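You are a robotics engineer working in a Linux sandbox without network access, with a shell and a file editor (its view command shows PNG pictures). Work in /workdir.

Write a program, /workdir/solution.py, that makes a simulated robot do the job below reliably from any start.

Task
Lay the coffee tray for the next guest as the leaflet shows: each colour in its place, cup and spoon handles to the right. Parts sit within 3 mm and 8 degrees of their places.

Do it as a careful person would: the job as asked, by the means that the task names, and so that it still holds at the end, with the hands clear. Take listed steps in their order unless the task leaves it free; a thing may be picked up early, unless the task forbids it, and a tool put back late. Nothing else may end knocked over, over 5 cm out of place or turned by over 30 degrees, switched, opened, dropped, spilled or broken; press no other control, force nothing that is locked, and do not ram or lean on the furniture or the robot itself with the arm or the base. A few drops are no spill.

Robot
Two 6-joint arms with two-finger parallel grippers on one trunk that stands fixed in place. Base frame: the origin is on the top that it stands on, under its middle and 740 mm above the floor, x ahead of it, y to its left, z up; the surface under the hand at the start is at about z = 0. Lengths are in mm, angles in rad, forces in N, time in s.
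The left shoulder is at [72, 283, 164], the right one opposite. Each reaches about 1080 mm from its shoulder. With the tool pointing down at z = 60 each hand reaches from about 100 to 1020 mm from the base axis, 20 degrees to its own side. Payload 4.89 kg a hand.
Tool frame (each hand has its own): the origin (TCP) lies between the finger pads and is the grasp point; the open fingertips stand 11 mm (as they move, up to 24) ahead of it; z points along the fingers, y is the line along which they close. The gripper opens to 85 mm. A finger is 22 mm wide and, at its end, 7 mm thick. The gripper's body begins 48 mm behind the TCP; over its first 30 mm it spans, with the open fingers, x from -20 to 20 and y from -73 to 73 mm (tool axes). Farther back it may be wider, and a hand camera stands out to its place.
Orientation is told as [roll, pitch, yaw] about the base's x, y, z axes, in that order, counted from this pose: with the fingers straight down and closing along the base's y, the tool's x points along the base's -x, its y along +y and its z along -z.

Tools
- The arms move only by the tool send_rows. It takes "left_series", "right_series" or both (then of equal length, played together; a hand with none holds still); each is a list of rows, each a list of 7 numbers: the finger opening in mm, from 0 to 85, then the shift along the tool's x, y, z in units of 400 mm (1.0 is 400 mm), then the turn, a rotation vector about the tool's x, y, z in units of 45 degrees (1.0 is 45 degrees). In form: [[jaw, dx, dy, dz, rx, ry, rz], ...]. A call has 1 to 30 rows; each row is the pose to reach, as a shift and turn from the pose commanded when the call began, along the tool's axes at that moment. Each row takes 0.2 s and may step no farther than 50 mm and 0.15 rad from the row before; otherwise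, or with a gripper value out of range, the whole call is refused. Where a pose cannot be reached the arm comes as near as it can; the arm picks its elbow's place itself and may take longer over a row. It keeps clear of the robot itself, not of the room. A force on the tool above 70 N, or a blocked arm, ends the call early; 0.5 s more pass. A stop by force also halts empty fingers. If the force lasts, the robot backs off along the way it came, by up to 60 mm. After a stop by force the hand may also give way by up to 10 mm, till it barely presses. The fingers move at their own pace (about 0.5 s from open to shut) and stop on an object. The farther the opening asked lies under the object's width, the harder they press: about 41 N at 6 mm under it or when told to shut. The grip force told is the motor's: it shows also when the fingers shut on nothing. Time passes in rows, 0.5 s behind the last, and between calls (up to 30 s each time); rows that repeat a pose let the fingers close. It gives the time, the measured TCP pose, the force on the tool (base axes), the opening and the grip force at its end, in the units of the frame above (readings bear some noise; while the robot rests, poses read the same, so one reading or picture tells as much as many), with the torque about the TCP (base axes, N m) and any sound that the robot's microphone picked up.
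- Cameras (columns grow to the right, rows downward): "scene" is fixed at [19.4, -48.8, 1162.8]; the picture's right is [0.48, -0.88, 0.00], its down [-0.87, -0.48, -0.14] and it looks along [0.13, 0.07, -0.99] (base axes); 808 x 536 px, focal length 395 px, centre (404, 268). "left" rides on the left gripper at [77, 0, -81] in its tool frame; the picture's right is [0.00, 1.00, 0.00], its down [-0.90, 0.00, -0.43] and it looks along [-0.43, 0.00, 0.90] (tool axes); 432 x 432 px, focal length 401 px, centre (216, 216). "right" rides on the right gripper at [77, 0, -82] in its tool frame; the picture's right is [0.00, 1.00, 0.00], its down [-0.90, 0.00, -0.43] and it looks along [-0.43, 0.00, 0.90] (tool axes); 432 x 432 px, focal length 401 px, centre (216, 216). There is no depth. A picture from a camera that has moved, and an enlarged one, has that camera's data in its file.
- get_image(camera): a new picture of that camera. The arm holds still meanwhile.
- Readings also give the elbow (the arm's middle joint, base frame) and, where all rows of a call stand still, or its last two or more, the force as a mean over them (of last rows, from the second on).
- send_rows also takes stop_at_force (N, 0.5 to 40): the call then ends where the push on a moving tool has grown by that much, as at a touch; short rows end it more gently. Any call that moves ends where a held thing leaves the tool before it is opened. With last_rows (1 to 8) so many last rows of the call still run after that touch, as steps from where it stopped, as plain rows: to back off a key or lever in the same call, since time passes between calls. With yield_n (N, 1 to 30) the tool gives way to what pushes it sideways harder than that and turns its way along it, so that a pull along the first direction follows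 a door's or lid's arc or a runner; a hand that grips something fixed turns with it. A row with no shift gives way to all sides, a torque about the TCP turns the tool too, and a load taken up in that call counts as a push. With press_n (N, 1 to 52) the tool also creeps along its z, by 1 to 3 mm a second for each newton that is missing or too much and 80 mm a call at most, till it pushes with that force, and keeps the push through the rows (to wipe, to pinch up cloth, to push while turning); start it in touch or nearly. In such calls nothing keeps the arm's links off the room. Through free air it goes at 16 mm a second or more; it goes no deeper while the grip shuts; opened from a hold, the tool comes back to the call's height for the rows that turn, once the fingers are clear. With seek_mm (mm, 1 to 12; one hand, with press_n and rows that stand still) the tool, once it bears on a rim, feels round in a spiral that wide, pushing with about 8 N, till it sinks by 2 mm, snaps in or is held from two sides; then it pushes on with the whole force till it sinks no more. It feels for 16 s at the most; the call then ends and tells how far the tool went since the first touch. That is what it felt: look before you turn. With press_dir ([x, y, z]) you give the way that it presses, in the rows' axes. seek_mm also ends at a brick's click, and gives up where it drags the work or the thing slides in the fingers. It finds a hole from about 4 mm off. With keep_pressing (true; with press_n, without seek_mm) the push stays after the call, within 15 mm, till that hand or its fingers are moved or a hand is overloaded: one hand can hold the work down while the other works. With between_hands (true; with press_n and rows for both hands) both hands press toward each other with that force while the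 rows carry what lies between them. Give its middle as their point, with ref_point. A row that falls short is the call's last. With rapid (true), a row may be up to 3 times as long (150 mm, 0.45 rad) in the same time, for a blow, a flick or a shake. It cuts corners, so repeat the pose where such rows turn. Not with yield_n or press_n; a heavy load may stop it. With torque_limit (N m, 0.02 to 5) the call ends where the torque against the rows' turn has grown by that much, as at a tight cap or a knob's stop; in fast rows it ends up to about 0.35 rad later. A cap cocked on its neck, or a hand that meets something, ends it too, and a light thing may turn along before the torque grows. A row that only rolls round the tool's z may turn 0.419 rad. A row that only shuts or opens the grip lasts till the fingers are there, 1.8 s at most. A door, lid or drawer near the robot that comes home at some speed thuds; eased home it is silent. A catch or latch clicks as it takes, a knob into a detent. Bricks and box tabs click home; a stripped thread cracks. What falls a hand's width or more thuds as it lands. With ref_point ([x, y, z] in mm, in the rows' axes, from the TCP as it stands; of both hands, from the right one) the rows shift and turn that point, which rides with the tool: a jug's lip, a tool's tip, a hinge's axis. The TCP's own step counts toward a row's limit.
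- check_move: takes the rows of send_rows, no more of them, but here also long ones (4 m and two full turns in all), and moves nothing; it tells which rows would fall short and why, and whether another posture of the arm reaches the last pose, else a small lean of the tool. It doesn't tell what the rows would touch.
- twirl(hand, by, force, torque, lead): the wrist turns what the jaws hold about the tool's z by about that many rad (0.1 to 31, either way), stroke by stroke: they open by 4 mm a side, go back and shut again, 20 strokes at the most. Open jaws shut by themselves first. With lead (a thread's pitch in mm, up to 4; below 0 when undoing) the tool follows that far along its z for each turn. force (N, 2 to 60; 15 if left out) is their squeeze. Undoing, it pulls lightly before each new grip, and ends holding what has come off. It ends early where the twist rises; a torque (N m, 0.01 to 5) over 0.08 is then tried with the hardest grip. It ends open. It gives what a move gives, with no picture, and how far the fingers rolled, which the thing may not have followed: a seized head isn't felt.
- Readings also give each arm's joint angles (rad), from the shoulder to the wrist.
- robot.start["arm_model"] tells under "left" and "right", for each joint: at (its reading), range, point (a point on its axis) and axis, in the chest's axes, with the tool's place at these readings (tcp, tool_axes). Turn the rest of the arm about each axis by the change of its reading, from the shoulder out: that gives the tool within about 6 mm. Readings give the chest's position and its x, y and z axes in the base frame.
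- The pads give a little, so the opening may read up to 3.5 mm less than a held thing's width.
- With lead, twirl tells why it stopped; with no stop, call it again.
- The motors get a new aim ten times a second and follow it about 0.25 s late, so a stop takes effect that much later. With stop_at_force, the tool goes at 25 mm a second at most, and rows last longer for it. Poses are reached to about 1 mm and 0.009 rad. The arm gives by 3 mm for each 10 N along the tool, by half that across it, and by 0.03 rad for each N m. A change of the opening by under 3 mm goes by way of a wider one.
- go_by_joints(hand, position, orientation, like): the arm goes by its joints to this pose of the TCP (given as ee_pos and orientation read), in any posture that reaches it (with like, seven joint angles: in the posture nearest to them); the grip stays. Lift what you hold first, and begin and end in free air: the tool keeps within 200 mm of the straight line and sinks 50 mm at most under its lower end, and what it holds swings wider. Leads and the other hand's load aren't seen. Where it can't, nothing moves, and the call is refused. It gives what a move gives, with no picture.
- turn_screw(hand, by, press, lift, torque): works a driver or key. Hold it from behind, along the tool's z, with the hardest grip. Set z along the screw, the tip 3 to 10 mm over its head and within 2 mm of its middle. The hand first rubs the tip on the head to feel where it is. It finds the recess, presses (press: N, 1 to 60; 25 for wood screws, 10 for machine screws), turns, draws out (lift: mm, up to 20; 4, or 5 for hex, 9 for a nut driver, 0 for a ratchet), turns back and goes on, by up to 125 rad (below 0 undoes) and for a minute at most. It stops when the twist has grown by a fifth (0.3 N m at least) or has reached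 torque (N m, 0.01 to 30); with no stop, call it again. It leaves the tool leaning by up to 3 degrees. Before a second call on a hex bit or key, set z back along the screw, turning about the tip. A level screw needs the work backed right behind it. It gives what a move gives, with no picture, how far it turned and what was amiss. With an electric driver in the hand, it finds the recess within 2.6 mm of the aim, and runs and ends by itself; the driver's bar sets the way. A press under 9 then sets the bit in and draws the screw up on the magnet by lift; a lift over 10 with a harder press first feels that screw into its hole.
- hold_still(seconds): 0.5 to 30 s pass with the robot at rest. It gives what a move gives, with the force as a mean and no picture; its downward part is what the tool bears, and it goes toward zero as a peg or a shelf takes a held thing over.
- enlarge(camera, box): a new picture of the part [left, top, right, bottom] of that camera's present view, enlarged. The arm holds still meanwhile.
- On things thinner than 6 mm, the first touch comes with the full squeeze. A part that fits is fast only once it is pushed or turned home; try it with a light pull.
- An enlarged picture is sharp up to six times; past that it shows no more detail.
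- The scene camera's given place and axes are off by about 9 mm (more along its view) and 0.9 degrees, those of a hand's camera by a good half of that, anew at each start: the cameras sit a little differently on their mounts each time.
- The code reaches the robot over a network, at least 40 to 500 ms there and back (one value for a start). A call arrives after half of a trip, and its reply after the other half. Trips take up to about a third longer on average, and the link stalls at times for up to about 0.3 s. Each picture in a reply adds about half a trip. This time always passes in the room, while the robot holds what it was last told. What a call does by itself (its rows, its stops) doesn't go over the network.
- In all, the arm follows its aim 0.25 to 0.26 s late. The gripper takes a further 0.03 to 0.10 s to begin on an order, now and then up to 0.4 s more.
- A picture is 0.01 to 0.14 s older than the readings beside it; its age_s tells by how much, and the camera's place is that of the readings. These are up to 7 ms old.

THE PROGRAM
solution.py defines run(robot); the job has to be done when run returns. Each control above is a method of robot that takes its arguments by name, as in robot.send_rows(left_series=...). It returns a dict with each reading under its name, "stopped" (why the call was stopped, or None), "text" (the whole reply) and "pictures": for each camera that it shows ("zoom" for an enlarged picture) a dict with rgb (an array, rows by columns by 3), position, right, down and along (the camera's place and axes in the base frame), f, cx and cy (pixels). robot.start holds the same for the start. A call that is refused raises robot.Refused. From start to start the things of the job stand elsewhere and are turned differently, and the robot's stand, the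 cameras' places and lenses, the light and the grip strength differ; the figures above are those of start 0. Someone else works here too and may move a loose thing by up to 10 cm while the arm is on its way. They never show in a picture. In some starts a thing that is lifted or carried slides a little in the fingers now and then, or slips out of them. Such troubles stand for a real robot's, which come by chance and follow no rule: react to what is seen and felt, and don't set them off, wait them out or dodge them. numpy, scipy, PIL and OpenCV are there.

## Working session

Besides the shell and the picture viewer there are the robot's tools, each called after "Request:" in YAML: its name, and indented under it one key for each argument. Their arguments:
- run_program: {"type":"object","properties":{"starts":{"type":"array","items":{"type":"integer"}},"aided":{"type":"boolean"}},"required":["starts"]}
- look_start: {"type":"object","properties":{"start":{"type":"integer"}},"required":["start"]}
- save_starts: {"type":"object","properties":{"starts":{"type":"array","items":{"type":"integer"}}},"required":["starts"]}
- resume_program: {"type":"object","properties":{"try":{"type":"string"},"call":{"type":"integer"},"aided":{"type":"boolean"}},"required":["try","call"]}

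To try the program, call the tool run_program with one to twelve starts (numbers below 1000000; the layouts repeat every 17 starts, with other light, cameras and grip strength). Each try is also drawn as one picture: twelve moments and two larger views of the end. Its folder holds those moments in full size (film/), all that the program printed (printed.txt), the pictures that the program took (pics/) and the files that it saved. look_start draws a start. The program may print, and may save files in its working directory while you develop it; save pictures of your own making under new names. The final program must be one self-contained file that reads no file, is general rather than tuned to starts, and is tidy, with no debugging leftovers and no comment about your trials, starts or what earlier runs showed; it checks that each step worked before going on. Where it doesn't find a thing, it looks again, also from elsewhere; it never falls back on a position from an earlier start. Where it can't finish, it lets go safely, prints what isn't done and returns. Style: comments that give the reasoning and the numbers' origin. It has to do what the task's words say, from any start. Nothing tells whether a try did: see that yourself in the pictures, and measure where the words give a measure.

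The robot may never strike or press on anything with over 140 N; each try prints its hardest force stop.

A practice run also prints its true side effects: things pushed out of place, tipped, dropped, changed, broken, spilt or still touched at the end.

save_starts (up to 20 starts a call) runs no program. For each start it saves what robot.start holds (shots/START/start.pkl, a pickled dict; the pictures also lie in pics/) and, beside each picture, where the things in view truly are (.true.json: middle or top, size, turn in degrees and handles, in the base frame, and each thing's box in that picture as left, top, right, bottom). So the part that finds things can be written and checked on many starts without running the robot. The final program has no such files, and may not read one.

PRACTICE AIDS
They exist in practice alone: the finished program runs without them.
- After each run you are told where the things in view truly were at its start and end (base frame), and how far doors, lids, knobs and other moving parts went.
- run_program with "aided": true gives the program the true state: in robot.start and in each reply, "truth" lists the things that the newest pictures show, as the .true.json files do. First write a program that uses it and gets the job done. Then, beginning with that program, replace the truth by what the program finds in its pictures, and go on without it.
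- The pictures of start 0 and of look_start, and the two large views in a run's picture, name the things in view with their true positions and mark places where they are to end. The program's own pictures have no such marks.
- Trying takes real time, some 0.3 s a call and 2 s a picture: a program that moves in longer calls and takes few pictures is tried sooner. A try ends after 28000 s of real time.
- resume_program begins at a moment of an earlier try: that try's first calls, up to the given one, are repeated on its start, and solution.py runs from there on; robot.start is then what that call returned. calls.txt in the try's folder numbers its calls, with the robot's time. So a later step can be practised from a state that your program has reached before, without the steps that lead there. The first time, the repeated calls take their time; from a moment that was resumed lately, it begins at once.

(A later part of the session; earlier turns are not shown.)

```bash
cd /workdir && cat src/a_head.py src/b_things.py
```

```text
"""Lay the coffee tray as its leaflet shows.

The hand cameras do all the measuring. The program
  1. finds the tray and, on its pattern of seats, calibrates each hand camera's mount,
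  2. reads from the leaflet's "FROM ABOVE" panel which colour goes where,
  3. surveys the table for the parts,
  4. lays them in the leaflet's order: a close look, the grip, a look at how the part sits in
     the fingers, a guarded descent, and a look at the result,
  5. checks the whole tray once more and moves the hands clear.

Lengths are in mm, angles in rad, and poses are 4 x 4 matrices in the base frame.
"""
import itertools
from contextlib import suppress
from dataclasses import dataclass, field
from functools import cache

import cv2
import numpy as np
from scipy import ndimage
from scipy.optimize import least_squares
from scipy.spatial.transform import Rotation

inv = np.linalg.inv
norm = np.linalg.norm


class Mishap(Exception):
    """A step did not go as planned; the caller may look again and retry."""


class Cramped(Mishap):
    """There is no room for a hand round the part."""


class NotFound(Mishap):
    """All the looking that could be done has been done."""


# A picture that cannot be measured is a reason to try again, too.
TROUBLES = (Mishap, ValueError, cv2.error)


# ---------------------------------------------------------------------------------- geometry

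def frame(position=(0, 0, 0), yaw=0.0, pitch=0.0, roll=0.0):
    (cr, cp, cy), (sr, sp, sy) = np.cos([roll, pitch, yaw]), np.sin([roll, pitch, yaw])
    return np.array([[cy * cp, cy * sp * sr - sy * cr, cy * sp * cr + sy * sr, position[0]],
                     [sy * cp, sy * sp * sr + cy * cr, sy * sp * cr - cy * sr, position[1]],
                     [-sp, cp * sr, cp * cr, position[2]],
                     [0, 0, 0, 1]])


# The tool's axes when its orientation reads [0, 0, 0].
FINGERS_DOWN = np.diag([-1.0, 1.0, -1.0, 1.0])


def tool_frame(position, yaw=0.0, pitch=0.0, roll=0.0):
    return frame(position, yaw, pitch, roll) @ FINGERS_DOWN


def angles(pose):
    """Yaw, pitch and roll, as frame() takes them."""
    return np.array([np.arctan2(pose[1, 0], pose[0, 0]), np.arcsin(np.clip(-pose[2, 0], -1, 1)),
                     np.arctan2(pose[2, 1], pose[2, 2])])


def rotvec(pose):
    return Rotation.from_matrix(pose[:3, :3]).as_rotvec()


def apply(pose, points):
    return np.asarray(points, float) @ pose[:3, :3].T + pose[:3, 3]


def shifted(pose, shift):
    return frame(shift) @ pose


def above(pose, height):
    return shifted(pose, (0, 0, height))


def between(start, end, share):
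    pose = shifted(start, share * (end[:3, 3] - start[:3, 3]))
    pose[:3, :3] = start[:3, :3] @ Rotation.from_rotvec(share * rotvec(inv(start) @ end)).as_matrix()
    return pose


def distance(first, second):
    """How far poses differ; a turn counts as it moves a point 100 mm out."""
    return norm((first - second) * (70.7, 70.7, 70.7, 1), axis=(-2, -1))


def tilt_of(pose):
    return np.arccos(np.clip(pose[2, 2], -1, 1))


def upright(pose):
    return tilt_of(pose) < 0.3


def unit(vectors):
    return vectors / np.maximum(norm(vectors, axis=-1, keepdims=True), 1e-9)


def ring(radius, z, centre=(0, 0), count=48):
    turn = np.arange(count) * 2 * np.pi / count
    return np.c_[centre[0] + radius * np.cos(turn), centre[1] + radius * np.sin(turn),
                 np.full(count, float(z))]


def lathe(*profile):
    return np.vstack([ring(radius, z) for radius, z in profile])


def oblong(half_x, half_y, z, centre=(0, 0)):
    return np.array([[centre[0] + sx * half_x, centre[1] + sy * half_y, z]
                     for sx, sy in ((1, 1), (-1, 1), (-1, -1), (1, -1))], float)


def block(half_x, half_y, bottom, top, centre=(0, 0)):
    return np.vstack([oblong(half_x, half_y, z, centre) for z in (bottom, top)])


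def rounded(half_x, half_y, top, radius):
    """A block whose edges are rounded."""
    corners = block(half_x - radius, half_y - radius, radius, top - radius)
    ways = unit(np.array(list(itertools.product((0, 1), repeat=3))[1:], float))
    return np.vstack([corner + radius * ways * np.sign(corner - (0, 0, top / 2)) for corner in corners])


def grid(xs, ys, z=0.0):
    return np.array([[x, y, z] for x in xs for y in ys], float)


# ------------------------------------------------------------------- the things and their sizes
# Sizes were triangulated from calibrated close-ups of the things themselves.

@dataclass(eq=False)
class Shape:
    """What a camera sees of a thing, in its own frame (origin under its middle, z up)."""
    hulls: list                                 # convex pieces; their union gives the silhouette
    faces: list = field(default_factory=list)   # outlines on its upper side
    holes: list = field(default_factory=list)   # the same, with the thing outside them
    pale: bool = False      # the faces are known to be paler than all around them
    sunk: dict = field(default_factory=dict)    # standing at one height, it is hidden up to another


# The tray's frame: origin on the table under its middle, x away from the guest, y to the left.
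TRAY_HALF = (115.0, 185.0)
TRAY_TOP, SEAT_FLOOR, TRAY_RIM, HOLDER_TOP, RAIL_TOP, PEG_TOP = 18.0, 9.5, 24.0, 36.5, 26.5, 32.1
SLOTS = [(82.0, y) for y in (128.0, 56.0, -16.0)]
SLOT_HALF, HOLDER_HALF = (5.25, 29.1), (13.0, 112.0)
CAPSULE_SEATS = [(12.0, y) for y in (140.0, 88.0, 36.0, -16.0)]
MILK_SEATS = [(-3.0, -85.0), (-3.0, -140.0)]
POT_SEAT = (66.0, -125.0)
CUP_SEATS = [(-62.0, 130.0), (-62.0, 35.0)]
SPOON_LANES = [(-52.2, -107.4), (-85.2, -107.4)]
RAILS, RAIL_HALF = [(-68.7, -89.0), (-68.7, -146.0)], (30.3, 2.8)
PEGS = [(x + side * 8.3, y) for x, _ in SPOON_LANES for _, y in RAILS for side in (-1, 1)]
RECESSES = ([(seat, 19.1) for seat in CAPSULE_SEATS] + [(seat, 15.3) for seat in MILK_SEATS]
            + [(seat, 24.8) for seat in CUP_SEATS] + [(POT_SEAT, 25.7)])
TRAY = Shape([], [ring(radius, (TRAY_TOP + SEAT_FLOOR) / 2, seat) for seat, radius in RECESSES]
             + [oblong(*SLOT_HALF, HOLDER_TOP, slot) for slot in SLOTS]
             + [oblong(*RAIL_HALF, RAIL_TOP, rail) for rail in RAILS]
             + [oblong(*HOLDER_HALF, HOLDER_TOP, SLOTS[1]), oblong(*TRAY_HALF, TRAY_RIM)])
TRAY_RIMS = ([block(2, TRAY_HALF[1], 0, TRAY_RIM, (s * (TRAY_HALF[0] - 2), 0)) for s in (-1, 1)]
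             + [block(TRAY_HALF[0], 2, 0, TRAY_RIM, (0, s * (TRAY_HALF[1] - 2))) for s in (-1, 1)])
TRAY_BLOCKS = ([block(*TRAY_HALF, 0, TRAY_TOP), block(*HOLDER_HALF, 0, HOLDER_TOP, SLOTS[1])]
               + [block(*RAIL_HALF, 0, PEG_TOP, rail) for rail in RAILS] + TRAY_RIMS)

# The leaflet's frame: origin under the middle of its lower edge, axes as the tray's. It is an A3
# sheet that leans back on a stand, and its panel shows the tray at a scale of 0.3.
SHEET_HALF, SHEET_TOP, SHEET_LEAN, STAND_DEPTH = 210.0, 265.0, np.radians(60), 193.0
PANEL = frame(pitch=-SHEET_LEAN) @ frame((49.0, -100.8, 0)) @ np.diag([0.3, 0.3, 0.3, 1])
LEAFLET = Shape([], [apply(PANEL, outline) for outline in
                     [oblong(*TRAY_HALF, 0), oblong(*HOLDER_HALF, 0, SLOTS[1]),
                      ring(25.5, 0, POT_SEAT)] + [ring(18.5, 0, seat) for seat in MILK_SEATS]
                     + [ring(23.5, 0, seat) for seat in CUP_SEATS]])

# The job's stretch of table in the tray's frame. The wall is at its back, and other people's
# things stand beyond its ends.
AREA_X, AREA_Y = (-340.0, 385.0), (-540.0, 500.0)


def tip_lead(opening):
    """How far the fingertips stand ahead of the TCP: 10.7 mm open, 24.6 mm shut, on a 57 mm link."""
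    return 10.7 + 0.985 * (np.sqrt(57.15 ** 2 - (opening / 2 - 4.9) ** 2) - 43.04)


BOTH_WAYS = np.array([0, np.pi])


@dataclass(eq=False)
class Grip:
    pose: np.ndarray    # of the tool, in the part's frame
    width: float
    cost: float
    opening: float      # of the fingers as they come and go


def grips(width, lowest, depth, yaws=(0,), x=0.0, cost=0.0,
          leans=(0, 8, 15, 22, 30, 37, 45, 60, 70), play=14):
    """Grips with the tool upright, or leaning (in degrees) about the line along which it closes.

    The lower corner of the 22 mm wide fingertips stays at the height `lowest`, and the part's
    axis crosses the pads `depth` behind their tips. The fingers open `play` wider than the part.
    """
    found = []
    for yaw, lean, side in itertools.product(yaws, np.radians(leans), (1, -1)):
        if lean or side > 0:
            height = lowest + depth * np.cos(lean) + 11 * np.sin(lean)
            crossing = tool_frame((x, 0, height), yaw, side * lean)
            found.append(Grip(crossing @ frame((0, 0, depth - tip_lead(width))), width,
                              cost + 12 * lean, width + play))
    return found


def flat_packet_grips(lean, past):
    """A packet that lies flat is taken by its narrow sides, with the fingertips `past` its middle plane.

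    The fingers open less than usual, as its neighbour in the holder is only 16 mm away.
    """
    depth = (past - 11 * np.cos(np.radians(lean))) / np.sin(np.radians(lean))
    return grips(56, 36, depth, BOTH_WAYS + np.pi / 2, cost=30 - 3 * past, leans=[lean], play=8)


def makeshift_grips(height, foot):
    """Grips that only serve to move or turn a fallen part: by its two ends, or by its foot."""
    ends = frame((0, 0, height / 2), roll=np.pi / 2) @ tool_frame((0, 0, tip_lead(height) - 8))
    over = frame((0, 0, height), roll=np.pi)
    return [Grip(ends, height, 30, height + 10)] + [
        Grip(over @ grip.pose, foot, grip.cost, grip.opening)
        for grip in grips(foot, height - 20, 10, cost=30, leans=(45, 60))]


@dataclass(eq=False)
class Kind:
    """One kind of part. A handle, or a packet's width, lies along its x axis."""
    name: str
    shape: Shape
    patch: np.ndarray       # points that show its colour from above
    tint: tuple             # that colour, see tint(); None where the leaflet has to tell
    grips: list             # all keep the fingertips 2.5 mm or more over the tray
    floor: float = SEAT_FLOOR       # height of its underside when laid
    brim: float = TRAY_TOP          # height of the edge that it passes on its way in
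    tipped: list = ()       # (pitch, roll) in degrees in which it can lie after a fall
    round: bool = True
    stand: list = ()        # blocks of the stand on which it waits

    def __post_init__(self):
        self.points = np.vstack([hull[::max(1, len(hull) // 16)] for hull in self.shape.hulls])
        self.middle = (self.points.min(0) + self.points.max(0)) / 2
        self.core = self.middle + 0.4 * (self.points - self.middle)
        self.radius = norm(self.points - self.middle, axis=1).max()
        self.waiting = -min((points[:, 2].min() for points in self.stand), default=0.0)
        self.depth = self.brim - self.floor
        self.spins = np.array([frame(yaw=k * np.pi / 12) for k in range(24 if self.round else 1)])


IN_RECESS = {SEAT_FLOOR: TRAY_TOP}
TEAL, WHITE = (-0.55, -0.05, -0.38), (0.08, 0.03, 0.27)

PACKET = Kind("tea packet", Shape([rounded(28, 4.5, 65.8, 2)], sunk={5: 20, 19: HOLDER_TOP}),
              grid(np.arange(-24, 25, 4), (-2, 0, 2), 63), None,
              grips(9, 44, 14, BOTH_WAYS)
              + [grip for lean in (45, 60, 70) for past in (3.7, 1.5)
                 for grip in flat_packet_grips(lean, past)],
              19.0, HOLDER_TOP, [(0, 90), (90, 0)], round=False, stand=[block(38, 24, -5, 14)])
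CAPSULE = Kind("capsule", Shape([lathe((18.5, 0), (18.5, 1.2)),
                                 lathe((15.3, 1.2), (12.3, 25), (10.2, 28.6))],
                                [ring(10.2, 28.6)], sunk=IN_RECESS),
               lathe((11, 8), (10, 18), (6, 27)), None,
               grips(28, 11, 8) + makeshift_grips(28.6, 37), tipped=[(104, 0), (180, 0)])
MILK = Kind("milk pot", Shape([lathe((13, 0), (15.8, 27.3)), lathe((18.8, 27.3), (18.8, 28.6))],
                              [ring(18.8, 28.6)], sunk=IN_RECESS),
            lathe((11, 28.6), (15, 28.6)), (-0.2, 0.32, 0.27),
            grips(37.6, 14, 14) + makeshift_grips(28.6, 31), tipped=[(78, 0), (180, 0)])
POT = Kind("sugar pot", Shape([lathe((25, 0), (25, 43.6))], [ring(25, 43.6)], [ring(22.2, 43.6)],
                              sunk=IN_RECESS),
           ring(23.6, 43.6), TEAL, grips(50, 16, 14) + makeshift_grips(43.6, 50),
           tipped=[(90, 0), (180, 0)])
LID = Kind("lid", Shape([lathe((21, 0), (21, 6)), lathe((25.4, 6), (25.4, 8.8)),
                         lathe((7, 8.8), (8.5, 24), (5.8, 26.7))], sunk={47.1: 53.1}),
           lathe((11, 8.8), (16, 8.8), (21, 8.8)), TEAL, grips(17, 11.5, 11),
           47.1, 53.1, [(138, 0)])
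CUP = Kind("cup", Shape([lathe((23.5, 0), (27.4, 13), (27.4, 55.7)),
                         block(11.2, 3.2, 19.3, 50.7, (38.2, 0))],
                        [ring(27.4, 55.7)], [ring(24.2, 55.7)], sunk=IN_RECESS),
           ring(25.8, 55.7), WHITE,
           [grip for askew in (0, 0.35, -0.35, 0.7, -0.7)
            for grip in grips(54.8, 28, 13, BOTH_WAYS + askew, cost=8 * abs(askew))],
           tipped=[(48, 0), (32, 90), (32, -90)], round=False)
# From afar, white china hardly stands out from the grey table but for its lit upper faces.
CUP_RIM = Shape([], CUP.shape.faces, CUP.shape.holes, pale=True)
CUP_TOP = Shape([], CUP_RIM.faces + [oblong(9.5, 3.1, 47.5, (37.5, 0))], CUP_RIM.holes, pale=True)
# The camera sees the spoon's bowl only with the tool turned one way, so the other way costs more.
# The shallow grips are for a spoon that lies on the table.
SPOON = Kind("spoon", Shape([block(38.8, 3.4, 0, 4.0, (13.7, 0)),
                             ring(1, 0) * (14.0, 9.6, 0) + (-38.8, 0, 5.0)]),
             grid(np.arange(-20, 50, 2), (0,), 4), (0.03, -0.01, 0.05),
             [grip for (lowest, extra), (yaw, more) in itertools.product(((-3.5, 0), (0.8, 20)),
                                                                         ((0, 0), (np.pi, 15)))
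              for grip in grips(7, lowest, 5, [yaw], x=8, cost=extra + more)],
             RAIL_TOP, PEG_TOP, round=False,
             stand=[block(45, 18, -13, -8, (10, 0))]
             + [block(3, 18, -13, 6, (x, 0)) for x in (-18, 39)])

# The leaflet's steps in their order.
STEPS = [(PACKET, SLOTS), (CAPSULE, CAPSULE_SEATS), (MILK, MILK_SEATS), (POT, [POT_SEAT]),
         (LID, [POT_SEAT]), (CUP, CUP_SEATS), (SPOON, SPOON_LANES)]
HANDLE_RIGHT = -np.pi / 2
```

```bash
cd /workdir && cat src/c_vision.py
```

```text
# ------------------------------------------------------------------------------------- vision

# China and steel stand out from wood most in blue.
PALENESS = unit(np.array([0.1, 0.6, 1.0]))


def camera_frame(picture):
    pose = frame(picture["position"])
    left, _, right = np.linalg.svd(np.c_[picture["right"], picture["down"], picture["along"]])
    pose[:3, :3] = left @ right
    return pose


class View:
    """A picture from a hand camera, whose given pose is corrected by the arm's calibration."""

    def __init__(self, picture, arm):
        self.arm, self.tool = arm, arm.pose
        self.rgb = picture["rgb"].astype(np.float32)
        self.given = camera_frame(picture)
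        self.f = picture["f"]
        self.centre = np.array([picture["cx"], picture["cy"]]) - 0.5
        self.size = np.array(self.rgb.shape[1::-1])
        # The square root evens out the contrast of edges in light and dark places.
        self.tones = 16 * np.sqrt(self.rgb + 4)
        self._measure_edges()
        self.open = self._open_pixels(arm.width)

    @property
    def pose(self):
        return self.given @ self.arm.mount

    def project(self, points, pose=None):
        local = apply(inv(self.pose if pose is None else pose), points)
        return local[..., :2] / np.maximum(local[..., 2:], 1) * self.f + self.centre

    def pixel_size(self, point):
        return norm(point - self.pose[:3, 3]) / self.f

    def footprint(self):
        """The point of the table in the picture's middle, and how far the picture reaches from it."""
        far = -self.pose[2, 3] / self.pose[2, 2]
        return apply(self.pose, (0, 0, far)), (0.62 * far,) * 2

    def _measure_edges(self):
        """Per pixel, as complex numbers of length 0 to 1: the way in which it gets darker, and,
        with the angle doubled, the way in which any colour changes."""
        dx = ndimage.gaussian_filter(self.tones, (1, 1, 0), order=(0, 1, 0))
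        dy = ndimage.gaussian_filter(self.tones, (1, 1, 0), order=(1, 0, 0))
        gradient = dx + 1j * dy
        power = (abs(gradient) ** 2).sum(-1)
        # Most of any picture is plain, so the median tells the grain.
        self.grain = np.sqrt(np.median(power))
        power += (2 + 2 * self.grain) ** 2
        self.darkening = (-gradient @ PALENESS / np.sqrt(power)).astype(np.complex64)
        self.flow = ((gradient ** 2).sum(-1) / power).astype(np.complex64)

    def _open_pixels(self, width):
        """The pixels that the hand's own fingers leave free."""
        free = np.ones(self.rgb.shape[:2], np.uint8)
        lead = tip_lead(width)
        for side in (-1, 1):
            finger = np.vstack([oblong(12, 4.7, lead + 1, (0, side * (width / 2 + 3.5))),
                                oblong(14, 14, -30, (0, side * (width / 2 + 13)))])
            corners = self.project(apply(self.tool, finger)).round().astype(np.int32)
            cv2.fillConvexPoly(free, cv2.convexHull(corners), 0)
        return cv2.erode(free, np.ones((5, 5), np.uint8), borderValue=0) > 0

    def hide(self, shape, pose, margin):
        """Leave the pixels of a thing, and so many mm round it, out of what is measured next."""
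        covered = np.zeros(self.open.shape, np.uint8)
        for hull in shape.hulls:
            if (apply(inv(self.pose) @ pose, hull)[:, 2] > 30).all():
                corners = self.project(apply(pose, hull)).round().astype(np.int32)
                cv2.fillConvexPoly(covered, cv2.convexHull(corners), 1)
        size = 2 * int(margin / self.pixel_size(pose[:3, 3])) + 1
        self.open = self.open & (cv2.dilate(covered, np.ones((size, size), np.uint8)) == 0)

    def at(self, image, pixels):
        index = np.clip(np.rint(pixels).astype(int), 0, self.size - 1)
        return image[index[..., 1], index[..., 0]]

    def shows(self, points):
        return self.at(self.open, self.project(points))

    def colour(self, points):
        """Median colour at those of the points that are in the picture."""
        points = points[self.shows(points)]
        if not len(points):
            return np.full(3, np.nan)
        return np.median(self.at(self.rgb, self.project(points)), axis=0)

    def find_edges(self, pixels, normals, reach, darkening=False):
        """Distance along each normal to the strongest edge within reach, and its strength."""
        steps = np.arange(-reach - 2, reach + 2.25, 0.5)
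        line = (pixels[:, None] + normals[:, None] * steps[:, None]).astype(np.float32)
        tones = cv2.remap(self.tones, line[..., 0], line[..., 1], cv2.INTER_LINEAR,
                          borderMode=cv2.BORDER_REPLICATE)
        slope = 2 * ndimage.gaussian_filter1d(tones, 1.5, axis=1, order=1)
        strength = -slope @ PALENESS if darkening else norm(slope, axis=-1)
        peaks = np.zeros_like(strength)
        peaks[:, 1:-1] = strength[:, 1:-1] * ((strength[:, 1:-1] >= strength[:, :-2])
                                              & (strength[:, 1:-1] > strength[:, 2:]))
        best = (peaks * np.exp(-(steps / reach) ** 2 / 2))[:, 3:-3].argmax(1) + 3
        rows = np.arange(len(best))
        before, peak, after = (strength[rows, best + k] for k in (-1, 0, 1))
        between = np.clip((before - after) / np.minimum(before - 2 * peak + after, -1e-6), -1, 1)
        return steps[best] + between / 4, peaks[rows, best]


def along_polygon(corners, pixels, spacing):
    """Evenly spaced points of a closed polygon, with the outward normals of its picture."""
    sides = np.roll(pixels, -1, 0) - pixels
    lengths = norm(sides, axis=1)
    ends = np.cumsum(lengths)
    spacing = max(spacing, ends[-1] / 500)
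    run = np.arange(min(spacing, ends[-1]) / 2, ends[-1], spacing)
    side = np.searchsorted(ends, run)
    share = 1 - (ends[side] - run) / lengths[side]
    points = corners[side] + share[:, None] * (np.roll(corners, -1, 0) - corners)[side]
    turning = np.sign((pixels[:, 0] * sides[:, 1] - pixels[:, 1] * sides[:, 0]).sum())
    return points, turning * unit(sides[side, ::-1] * (1, -1))


def outline(shape, pose, view, spacing=4.0):
    """Points (in the thing's frame) on the edges that the view should show, and their normals."""
    camera = inv(pose) @ view.pose
    hulls = []
    for piece in shape.hulls:
        pixels = view.project(piece, camera)
        corners = cv2.convexHull(pixels.astype(np.float32), returnPoints=False)[:, 0]
        hulls.append((piece[corners], pixels[corners]))
    hidden_to = shape.sunk.get(round(pose[2, 3], 1), -np.inf) if upright(pose) else -np.inf
    found = []
    for index, (corners, pixels) in enumerate(hulls):
        points, normals = along_polygon(corners, pixels, spacing)
        outside = view.project(points, camera) + 0.5 * normals
        bare = apply(pose, points)[:, 2] > hidden_to
        for _, other in hulls[:index] + hulls[index + 1:]:
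            sides, rays = np.roll(other, -1, 0) - other, outside[:, None] - other
            bare &= (sides[:, 0] * rays[..., 1] - sides[:, 1] * rays[..., 0] < 0).any(1)
        found.append((points[bare], normals[bare]))
    for faces, outward in ((shape.faces, 1), (shape.holes, -1)):
        for face in faces:
            if shape.pale or camera[2, 3] > face[0, 2]:
                points, normals = along_polygon(face, view.project(face, camera), spacing)
                found.append((points, outward * normals))
    return np.vstack([f[0] for f in found]), np.vstack([f[1] for f in found])


def scores_of(view, shape, pose, shifts, spacing=4.0, share=0.7):
    """How well the picture's edges follow the outline at each shift: near 1 on it, 0 off it.

    An outline of which less than `share` is in sight must not score fully on its few points.
    """
    points, normals = outline(shape, pose, view, spacing)
    pixels = view.project(apply(pose, points) + shifts[:, None])
    ways = normals[:, 0] - 1j * normals[:, 1]
    if shape.pale:
        match = (view.at(view.darkening, pixels) * ways).real
        match *= abs(match)
    else:
        match = (view.at(view.flow, pixels) * ways ** 2).real
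    # Points of a rare direction weigh more, or any straight edge would pass for a long thing.
    weights = ((normals @ normals.T) ** 16).sum(1) ** -0.5
    seen = view.at(view.open, pixels) * weights
    return (match * seen).sum(-1) / np.maximum(seen.sum(-1), share * weights.sum() + 1e-6)


def score_of(view, shape, pose, share=0.7):
    return float(scores_of(view, shape, pose, np.zeros((1, 3)), share=share)[0])


def search(view, shape, poses, middle, half, least):
    """Slide the poses over the table within `half` of `middle`; good fits as (score, pose).

    An outline changes with the line of sight, so it is drawn anew for each tile.
    """
    reach = np.vstack(shape.hulls + shape.faces)
    spacing = max(4.0, np.ptp(reach, axis=0).max() / view.pixel_size(middle) / 12)
    step = 1.5 * view.pixel_size(middle)
    tiles = np.ceil(np.array(half) / (40 * step)).astype(int)
    tile = np.array(half) / tiles
    shifts = grid(*(np.arange(-h, h, step) for h in tile))
    hits = []
    for centre in middle + grid(*(h * (2 * np.arange(n) + 1 - n) for h, n in zip(tile, tiles))):
        centre[2] = 0
        inside = shifts[view.shows(centre + shifts + apply(poses[0], reach.mean(0)) * (0, 0, 1))]
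        for pose in poses if len(inside) else ():
            pose = shifted(pose, centre)
            # A sparse outline weeds out most places before the whole one is tried.
            rough = scores_of(view, shape, pose, inside, 3 * spacing)
            likely = inside[np.argsort(-rough)[:min(150, (rough > 0.6 * least).sum())]]
            hits += [(score, shifted(pose, shift)) for score, shift
                     in zip(scores_of(view, shape, pose, likely, spacing), likely) if score > least]
    best = []
    for score, pose in sorted(hits, key=lambda hit: -hit[0]):
        if all(norm(pose[:2, 3] - other[:2, 3]) > 12 for _, other in best):
            best.append((score, pose))
    return best


def fit_edges(model, spread, reaches):
    """Parameters (starting from 0) that draw a model onto the edges of pictures.

    model(parameters) gives per picture (view, place, normals, darkening), where place(parameters)
    are the pixels of its outline points. spread is how far each parameter is expected to be off.
    """
    spread = np.asarray(spread, float)
    values = np.zeros(len(spread))
    for reach in reaches:
        slopes, misses = [], []
        for view, place, normals, darkening in model(values):
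            pixels = place(values)
            offset, strength = view.find_edges(pixels, normals, reach, darkening)
            good = view.at(view.open, pixels) & (strength > 2 + 2 * view.grain)
            slopes.append(np.stack([((place(values + 1e-3 * change) - pixels) * normals).sum(1)
                                    for change in np.diag(spread)], 1)[good] / 1e-3)
            misses.append(offset[good])
        slopes, misses = np.vstack(slopes), np.concatenate(misses)
        # Reweighted least squares: edges that belong to something else lose their say.
        change = np.zeros(len(spread))
        for scale in np.geomspace(reach, max(reach / 5, 0.5), 6):
            weights = 1 / (1 + ((misses - slopes @ change) / scale) ** 2) ** 2
            change = np.linalg.solve(slopes.T @ (slopes * weights[:, None]) + np.eye(len(spread)),
                                     slopes.T @ (weights * misses) - values / spread)
        values = values + change * spread
    return values


def refine(views, shape, pose, moves, reaches=(5, 3, 2), share=0.7):
    """(score, pose) after correcting a pose by the given moves to fit the views' edges.

    moves is (axes, spread): a frame, and the expected error of a shift along and a turn about its
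    x, y and z axes, 0 for what cannot change.
    """
    axes, spread = moves[0], np.array(moves[1], float)
    free, back = spread > 0, inv(axes) @ pose

    def posed(values):
        change = np.zeros(6)
        change[free] = values
        return axes @ frame(change[:3], *change[:2:-1]) @ back

    def model(values):
        for view in views:
            points, normals = outline(shape, posed(values), view)
            yield (view, lambda v, view=view, points=points: view.project(apply(posed(v), points)),
                   normals, shape.pale)

    pose = posed(fit_edges(model, spread[free], reaches))
    return np.mean([score_of(view, shape, pose, share) for view in views]), pose


def on_table(pose, turning=True):
    """The moves of a thing that rests on a level surface."""
    return frame(pose[:3, 3]), (5, 5, 0, 0, 0, 0.1 if turning else 0)


def tint(colour, white):
    """A colour against the grey table's, as logarithms: red to green, blue to green, brightness.

    The pedestal keeps a channel that is nearly black from swaying the result.
    """
    logs = np.log((colour / white + 0.2) / 1.2)
    return np.array([logs[0] - logs[1], logs[2] - logs[1], logs.mean()])


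def likeness(seen, wanted):
    """From 0 to 1. Shade makes a colour darker and deeper, but hardly changes its hue."""
    chroma = complex(*wanted[:2])
    miss = (complex(*seen[:2]) - chroma) * np.exp(-1j * np.angle(chroma))
    lighter = seen[2] - wanted[2]
    spreads = np.array([0.12, 0.13, 0.42]) + abs(chroma) * np.array(
        [0.6 if miss.real > 0 else 0.25, 0.1, 0 if lighter > 0 else 0.4])
    return np.nan_to_num(np.exp(-norm((miss.real, miss.imag, lighter) / spreads) ** 2 / 2))


def best_of(fits):
    return max(fits, key=lambda fit: fit[0])


def handle_contrast(view, cup):
    """How much paler the top of a cup's handle is than what lies to either side of it."""
    strips = apply(cup, grid(np.arange(31, 44), (-6, -4.5, -2, 0, 2, 4.5, 6), 49)).reshape(-1, 7, 3)
    tones = view.at(view.tones, view.project(strips)) @ PALENESS
    beside = np.maximum(tones[:, :2].mean(1), tones[:, 5:].mean(1))
    return ((tones[:, 2:5].mean(1) - beside) * view.shows(strips).all(1)).mean()


def sharpen(view, kind, pose):
    """(score, pose) of a resting part, from a rough sighting in a view from above."""
    if kind is not CUP or not upright(pose):
        turn_shows = not (kind.round and upright(pose))
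        return refine([view], kind.shape, pose, on_table(pose, turn_shows), (3, 2))
    pose = refine([view], CUP_RIM, pose, on_table(pose, False), (3, 2))[1]
    pose = max((pose @ frame(yaw=yaw) for yaw in np.radians(np.arange(0, 360, 2))),
               key=lambda pose: handle_contrast(view, pose))
    score, pose = refine([view], CUP_TOP, pose, on_table(pose), (3, 2))
    return max(score, score_of(view, CUP.shape, pose)), pose


def locate(view, kind, pose, within, from_above=True):
    """(score, pose) of a resting part that is expected within so many mm of a pose.

    Only a view from above shows where a cup's handle points.
    """
    cup = kind is CUP and upright(pose)
    start = shifted(pose, -pose[:3, 3] * (1, 1, 0))
    turns = (0,) if kind.round or cup else (0, -0.04, 0.04, -0.08, 0.08)
    hits = search(view, CUP_RIM if cup and from_above else kind.shape,
                  [frame(yaw=turn) @ start for turn in turns], pose[:3, 3], (within, within), 0.25)
    if not hits:
        return 0.0, pose
    if cup and not from_above:
        return refine([view], kind.shape, hits[0][1], on_table(hits[0][1], False), (3, 2))
    return sharpen(view, kind, hits[0][1])


def resting_poses(kind, pixel, level):
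    """For each way in which a part can rest on a level: its poses at all turns, 3 pixels apart."""
    groups = []
    for pitch, roll in np.radians([(0, 0), *kind.tipped]):
        pose = frame(pitch=pitch, roll=roll) @ frame(-kind.middle)
        pose = above(pose, level - apply(pose, kind.points)[:, 2].min())
        span = np.pi if kind is PACKET else 2 * np.pi
        step = span if kind.round and abs(np.cos(pitch)) > 0.99 else 3 * pixel / kind.radius
        groups.append([frame(yaw=yaw) @ pose for yaw in np.arange(0, span, step)])
    return groups


def sight_line(view, kind, pose):
    """The shift along the view's line of sight that lifts a part by 1 mm, and its lowest height."""
    centre = apply(pose, kind.middle)
    return (view.pose[:3, 3] - centre) / (view.pose[2, 3] - centre[2]), apply(pose, kind.points)[:, 2].min()


def stray_guesses(top, side, kind, middle):
    """Rough poses of a part near a point: one or two for each way in which it can rest."""
    def in_both(hit):
        sight, lowest = sight_line(top, kind, hit[1])
        rises = np.outer(np.arange(-3, 60, 1.0) - lowest, sight)
        return hit[0] + scores_of(side, kind.shape, hit[1], rises, 6.0).max()

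    # Close up, its size in the picture depends on whether it lies low, or on the holder or pegs.
    for level in (TRAY_TOP / 2, PEG_TOP):
        for poses in resting_poses(kind, top.pixel_size(middle), level):
            # A squarish outline also fits a quarter turn off, and along the tray's straight edges.
            hits = [hit for quarter in np.array_split(poses, min(4, len(poses)))
                    for hit in search(top, kind.shape, quarter, middle, (30, 30), 0.2)[:3]]
            if hits:
                first, second = best_of(hits), max(hits, key=in_both)
                yield first[1]
                if second is not first:
                    yield second[1]


def locate_stray(top, side, kind, middle):
    """(score, pose) of a part that lies anyhow near a point, from two views of it."""
    views, fits, leaning = [top, side], [], []
    near = grid(*[np.arange(-6, 6.1, 1.0)] * 2)
    for pose in stray_guesses(top, side, kind, middle):
        # The first view leaves open how far along its line of sight the part is.
        centre, (sight, lowest) = apply(pose, kind.middle), sight_line(top, kind, pose)
        seats = (kind.waiting, kind.floor) if upright(pose) else ()
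        for level in {0.0, TRAY_TOP, HOLDER_TOP, *seats}:
            flat = shifted(pose, sight * (level - lowest))
            fits.append(refine(views, kind.shape, flat, on_table(flat), (6, 4, 2)))
        # It may also lean on something.
        rises = np.outer(np.arange(-3, 60, 1.0) - lowest, sight)
        for tilt in itertools.product(np.arange(-0.6, 0.61, 0.15), repeat=2):
            tilted = frame(centre, 0, *tilt) @ shifted(pose, -centre)
            first = scores_of(top, kind.shape, tilted, near, 6.0)
            tilted = shifted(tilted, near[first.argmax()])
            second = scores_of(side, kind.shape, tilted, rises, 6.0)
            leaning.append((first.max() + second.max(), shifted(tilted, rises[second.argmax()])))
    for _, pose in sorted(leaning, key=lambda fit: -fit[0])[:10]:
        score, pose = refine(views, kind.shape, pose,
                             (frame(apply(pose, kind.middle)), (3, 3, 3, 0.1, 0.1, 0.1)), (6, 4, 3, 2))
        # More freedom always fits a little better, so it is believed only on clear evidence.
        fits.append((score - 0.08, pose))
    fits = [fit for fit in fits if apply(fit[1], kind.points)[:, 2].min() > -6]     # not in the table
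    score, pose = best_of(fits + [(0.0, frame(middle))])
    log("     stray", ["%.2f t%.0f z%.0f" % (s, np.degrees(tilt_of(p)), apply(p, kind.points)[:, 2].min()) for s, p in sorted(fits, key=lambda f: -f[0])[:4]])
    if kind is CUP and tilt_of(pose) < 0.01:
        pose = sharpen(top, kind, pose)[1]
    return score, read_packet(views, pose) if kind is PACKET else pose


def upended(kind, pose):
    return pose @ frame((0, 0, 2 * kind.middle[2]), pitch=np.pi)


def shows_inside(view, pot):
    """Whether the pot shows its white inside; its foot and lid have half as much red as green."""
    red, green, _ = view.colour(apply(pot, ring(12, 43.6)))
    return red + 20 > 0.75 * (green + 20)


def read_packet(views, pose):
    """Of the four poses with a packet's outline, the one with its print upright.

    Both faces bear the name between 38 and 50 mm up, and nothing as far from the top.
    """
    def ink(pose):
        spreads = []
        for view in views:
            face = 4.5 * np.sign((inv(pose) @ view.pose)[1, 3])
            band = grid(np.arange(-22, 23), np.arange(40, 49), face)[:, (0, 2, 1)]
            spreads.append(view.at(view.tones, view.project(apply(pose, band))).std(0).sum())
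        return sum(spreads)

    pose = max(pose, upended(PACKET, pose), key=ink)
    # The face that is up will be the one toward the guest, where there is room for the hand.
    turned = pose @ frame(yaw=np.pi)
    return min(pose, turned, key=lambda pose: pose[1, 0] if upright(pose) else pose[2, 1])


def locate_in_hand(view, kind, held):
    """(score, pose in the tool's frame) of a gripped part.

    Between flat pads it can slide down and turn about the line along which they close.
    """
    pads = view.tool @ frame((0, 0, tip_lead(view.arm.width) - 10))
    pads = pads @ frame(pitch=np.arctan2(-pads[2, 0], -pads[2, 2]))     # z now points down

    def fit(pose, spread, reaches=(3, 2)):
        return refine([view], kind.shape, pose, (pads, spread), reaches, 0.4)

    def best_slide(pose, across):
        slides = np.array([(x, 0, z) for x in across for z in np.arange(-4, 22, 0.5)])
        shifts = slides @ pads[:3, :3].T
        scores = scores_of(view, kind.shape, pose, shifts, 6.0, 0.4) - abs(slides) @ (0.01, 0, 0.004)
        return scores.max(), shifted(pose, shifts[scores.argmax()])

    pose = fit(view.tool @ held, (0.1, 0.5, 0.1, 0, 0, 0), (4, 2))[1]
    slid = fit(best_slide(pose, [0])[1], (0.3, 0.3, 1, 0, 0, 0))
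    options = []
    for turn in np.radians(np.arange(-60, 61, 3)):
        score, turned = best_slide(pads @ frame(pitch=turn) @ inv(pads) @ pose, np.arange(-8, 8.1, 0.8))
        options.append((score - 0.15 * abs(turn), turned))
    turned = fit(best_of(options)[1], (0.7, 0.3, 0.7, 0, 0.03, 0))
    log("     in hand", *["%.2f %s %.1f |" % (s, (p - view.tool @ held)[:3, 3].round(1), np.degrees(rotvec(inv(view.tool) @ p @ inv(held)))[1]) for s, p in (slid, turned)])
    # A turn has to show clearly: the freer fit always scores a little higher, and wanders by a few
    # mm along the line of sight.
    score, pose = turned if turned[0] > slid[0] + 0.17 and distance(turned[1], slid[1]) > 6 else slid
    return score, inv(view.tool) @ pose


def tray_edges(tray, view):
    """The tray's sharpest edges, with normals that point from light to dark.

    A recess shows its pale floor: bounded by the rim on the camera's side, and by the foot of the
    wall on the far side.
    """
    camera = inv(tray) @ view.pose
    found = []
    for seat, radius in RECESSES:
        rim = ring(radius, TRAY_TOP, seat)
        near = (rim[:, :2] - seat) @ unit(camera[:2, 3] - seat) / radius
        rim[near < 0, 2] = SEAT_FLOOR
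        flat = view.project(ring(radius, TRAY_TOP, seat), camera)
        sides = np.roll(flat, -1, 0) - np.roll(flat, 1, 0)
        normals = unit(sides[:, ::-1] * (1, -1))
        normals *= np.sign((normals * (flat - flat.mean(0))).sum(1, keepdims=True))
        found.append((rim[abs(near) > 0.3], normals[abs(near) > 0.3]))
    # The slots and the tray itself are dark; the wooden holder and pegs are light.
    dark = Shape([block(*TRAY_HALF, 0, TRAY_RIM - 0.5)],
                 [oblong(*SLOT_HALF, HOLDER_TOP, slot) for slot in SLOTS])
    light = Shape([], [oblong(*HOLDER_HALF, HOLDER_TOP, SLOTS[1])]
                  + [oblong(2.7, 2.8, PEG_TOP, peg) for peg in PEGS])
    for shape, spacing, sign in ((dark, 8.0, -1), (light, 6.0, 1)):
        points, normals = outline(shape, tray, view, spacing)
        found.append((points, sign * normals))
    return np.vstack([f[0] for f in found]), np.vstack([f[1] for f in found])


def calibrate(views, tray):
    """Solve for the camera's mount and the tray's pose together, from views at several turns."""
    arm = views[0].arm
    # The mount is off by about 5 mm and half a degree, and the tray was seen through it.
    spread = np.array([6] * 3 + [0.01] * 3 + [15, 15, 0.03])

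    def unpack(values):
        return frame(values[:3], *values[3:6]), tray @ frame((*values[6:8], 0), values[8])

    def pixels(view, points, values):
        mount, pose = unpack(values)
        return view.project(apply(pose, points), view.given @ mount)

    # Edges can be followed only from near by, so first each view tells where it shows the tray.
    arm.mount, marks = np.eye(4), []
    for view in views:
        shifts = grid(*[np.arange(-45, 45, 1.5 * view.pixel_size(tray[:3, 3]))] * 2)
        # In batches, to keep the arrays small.
        sparse = np.concatenate([scores_of(view, TRAY, tray, batch, 30.0, 0.2)
                                 for batch in np.array_split(shifts, 12)])
        shifts = shifts[np.argsort(-sparse)[:200]]
        pose = shifted(tray, shifts[scores_of(view, TRAY, tray, shifts, 10.0, 0.2).argmax()])
        pose = refine([view], TRAY, pose, on_table(pose))[1]
        points = grid(np.arange(-100, 101, 50), np.arange(-150, 151, 50), TRAY_TOP)
        points = points[view.shows(apply(pose, points))]
        marks.append((view, points, view.project(apply(pose, points))))

    def misses(values):
        # Each view's measure is good to about 3 pixels.
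        return np.concatenate([values / spread] + [(pixels(view, points, values) - seen).ravel() / 3
                                                   for view, points, seen in marks])

    rough = least_squares(misses, 0 * spread, x_scale=spread, loss="soft_l1").x

    def model(values):
        arm.mount, pose = unpack(rough + values)
        for view in views:
            points, normals = tray_edges(pose, view)
            yield (view, lambda v, view=view, points=points: pixels(view, points, rough + v),
                   normals, True)

    arm.mount, tray = unpack(rough + fit_edges(model, spread, (6, 4, 3, 2)))
    return tray, min(tray_match(tray, view) for view in views)


def follow_tray(tray, view, spread):
    """The tray's pose as this view shows it, if it is about `spread` mm off at most."""
    def posed(values):
        return tray @ frame((*values[:2], 0), values[2])

    def model(values):
        points, normals = tray_edges(posed(values), view)
        return [(view, lambda v: view.project(apply(posed(v), points)), normals, True)]

    return posed(fit_edges(model, (spread, spread, spread / 200), (3 + 3 * spread, 3, 2)))


def tray_match(tray, view):
    """The share of the tray's visible edges that lie within 0.8 mm of where they should."""
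    points, normals = tray_edges(tray, view)
    points = apply(tray, points)
    pixels = view.project(points)
    offset, strength = view.find_edges(pixels, normals, 4, darkening=True)
    seen = view.at(view.open, pixels)
    close = abs(offset) < 0.8 * view.f / norm(points - view.pose[:3, 3], axis=1)
    return (close & (strength > 3) & seen).sum() / max(seen.sum(), 10)
```

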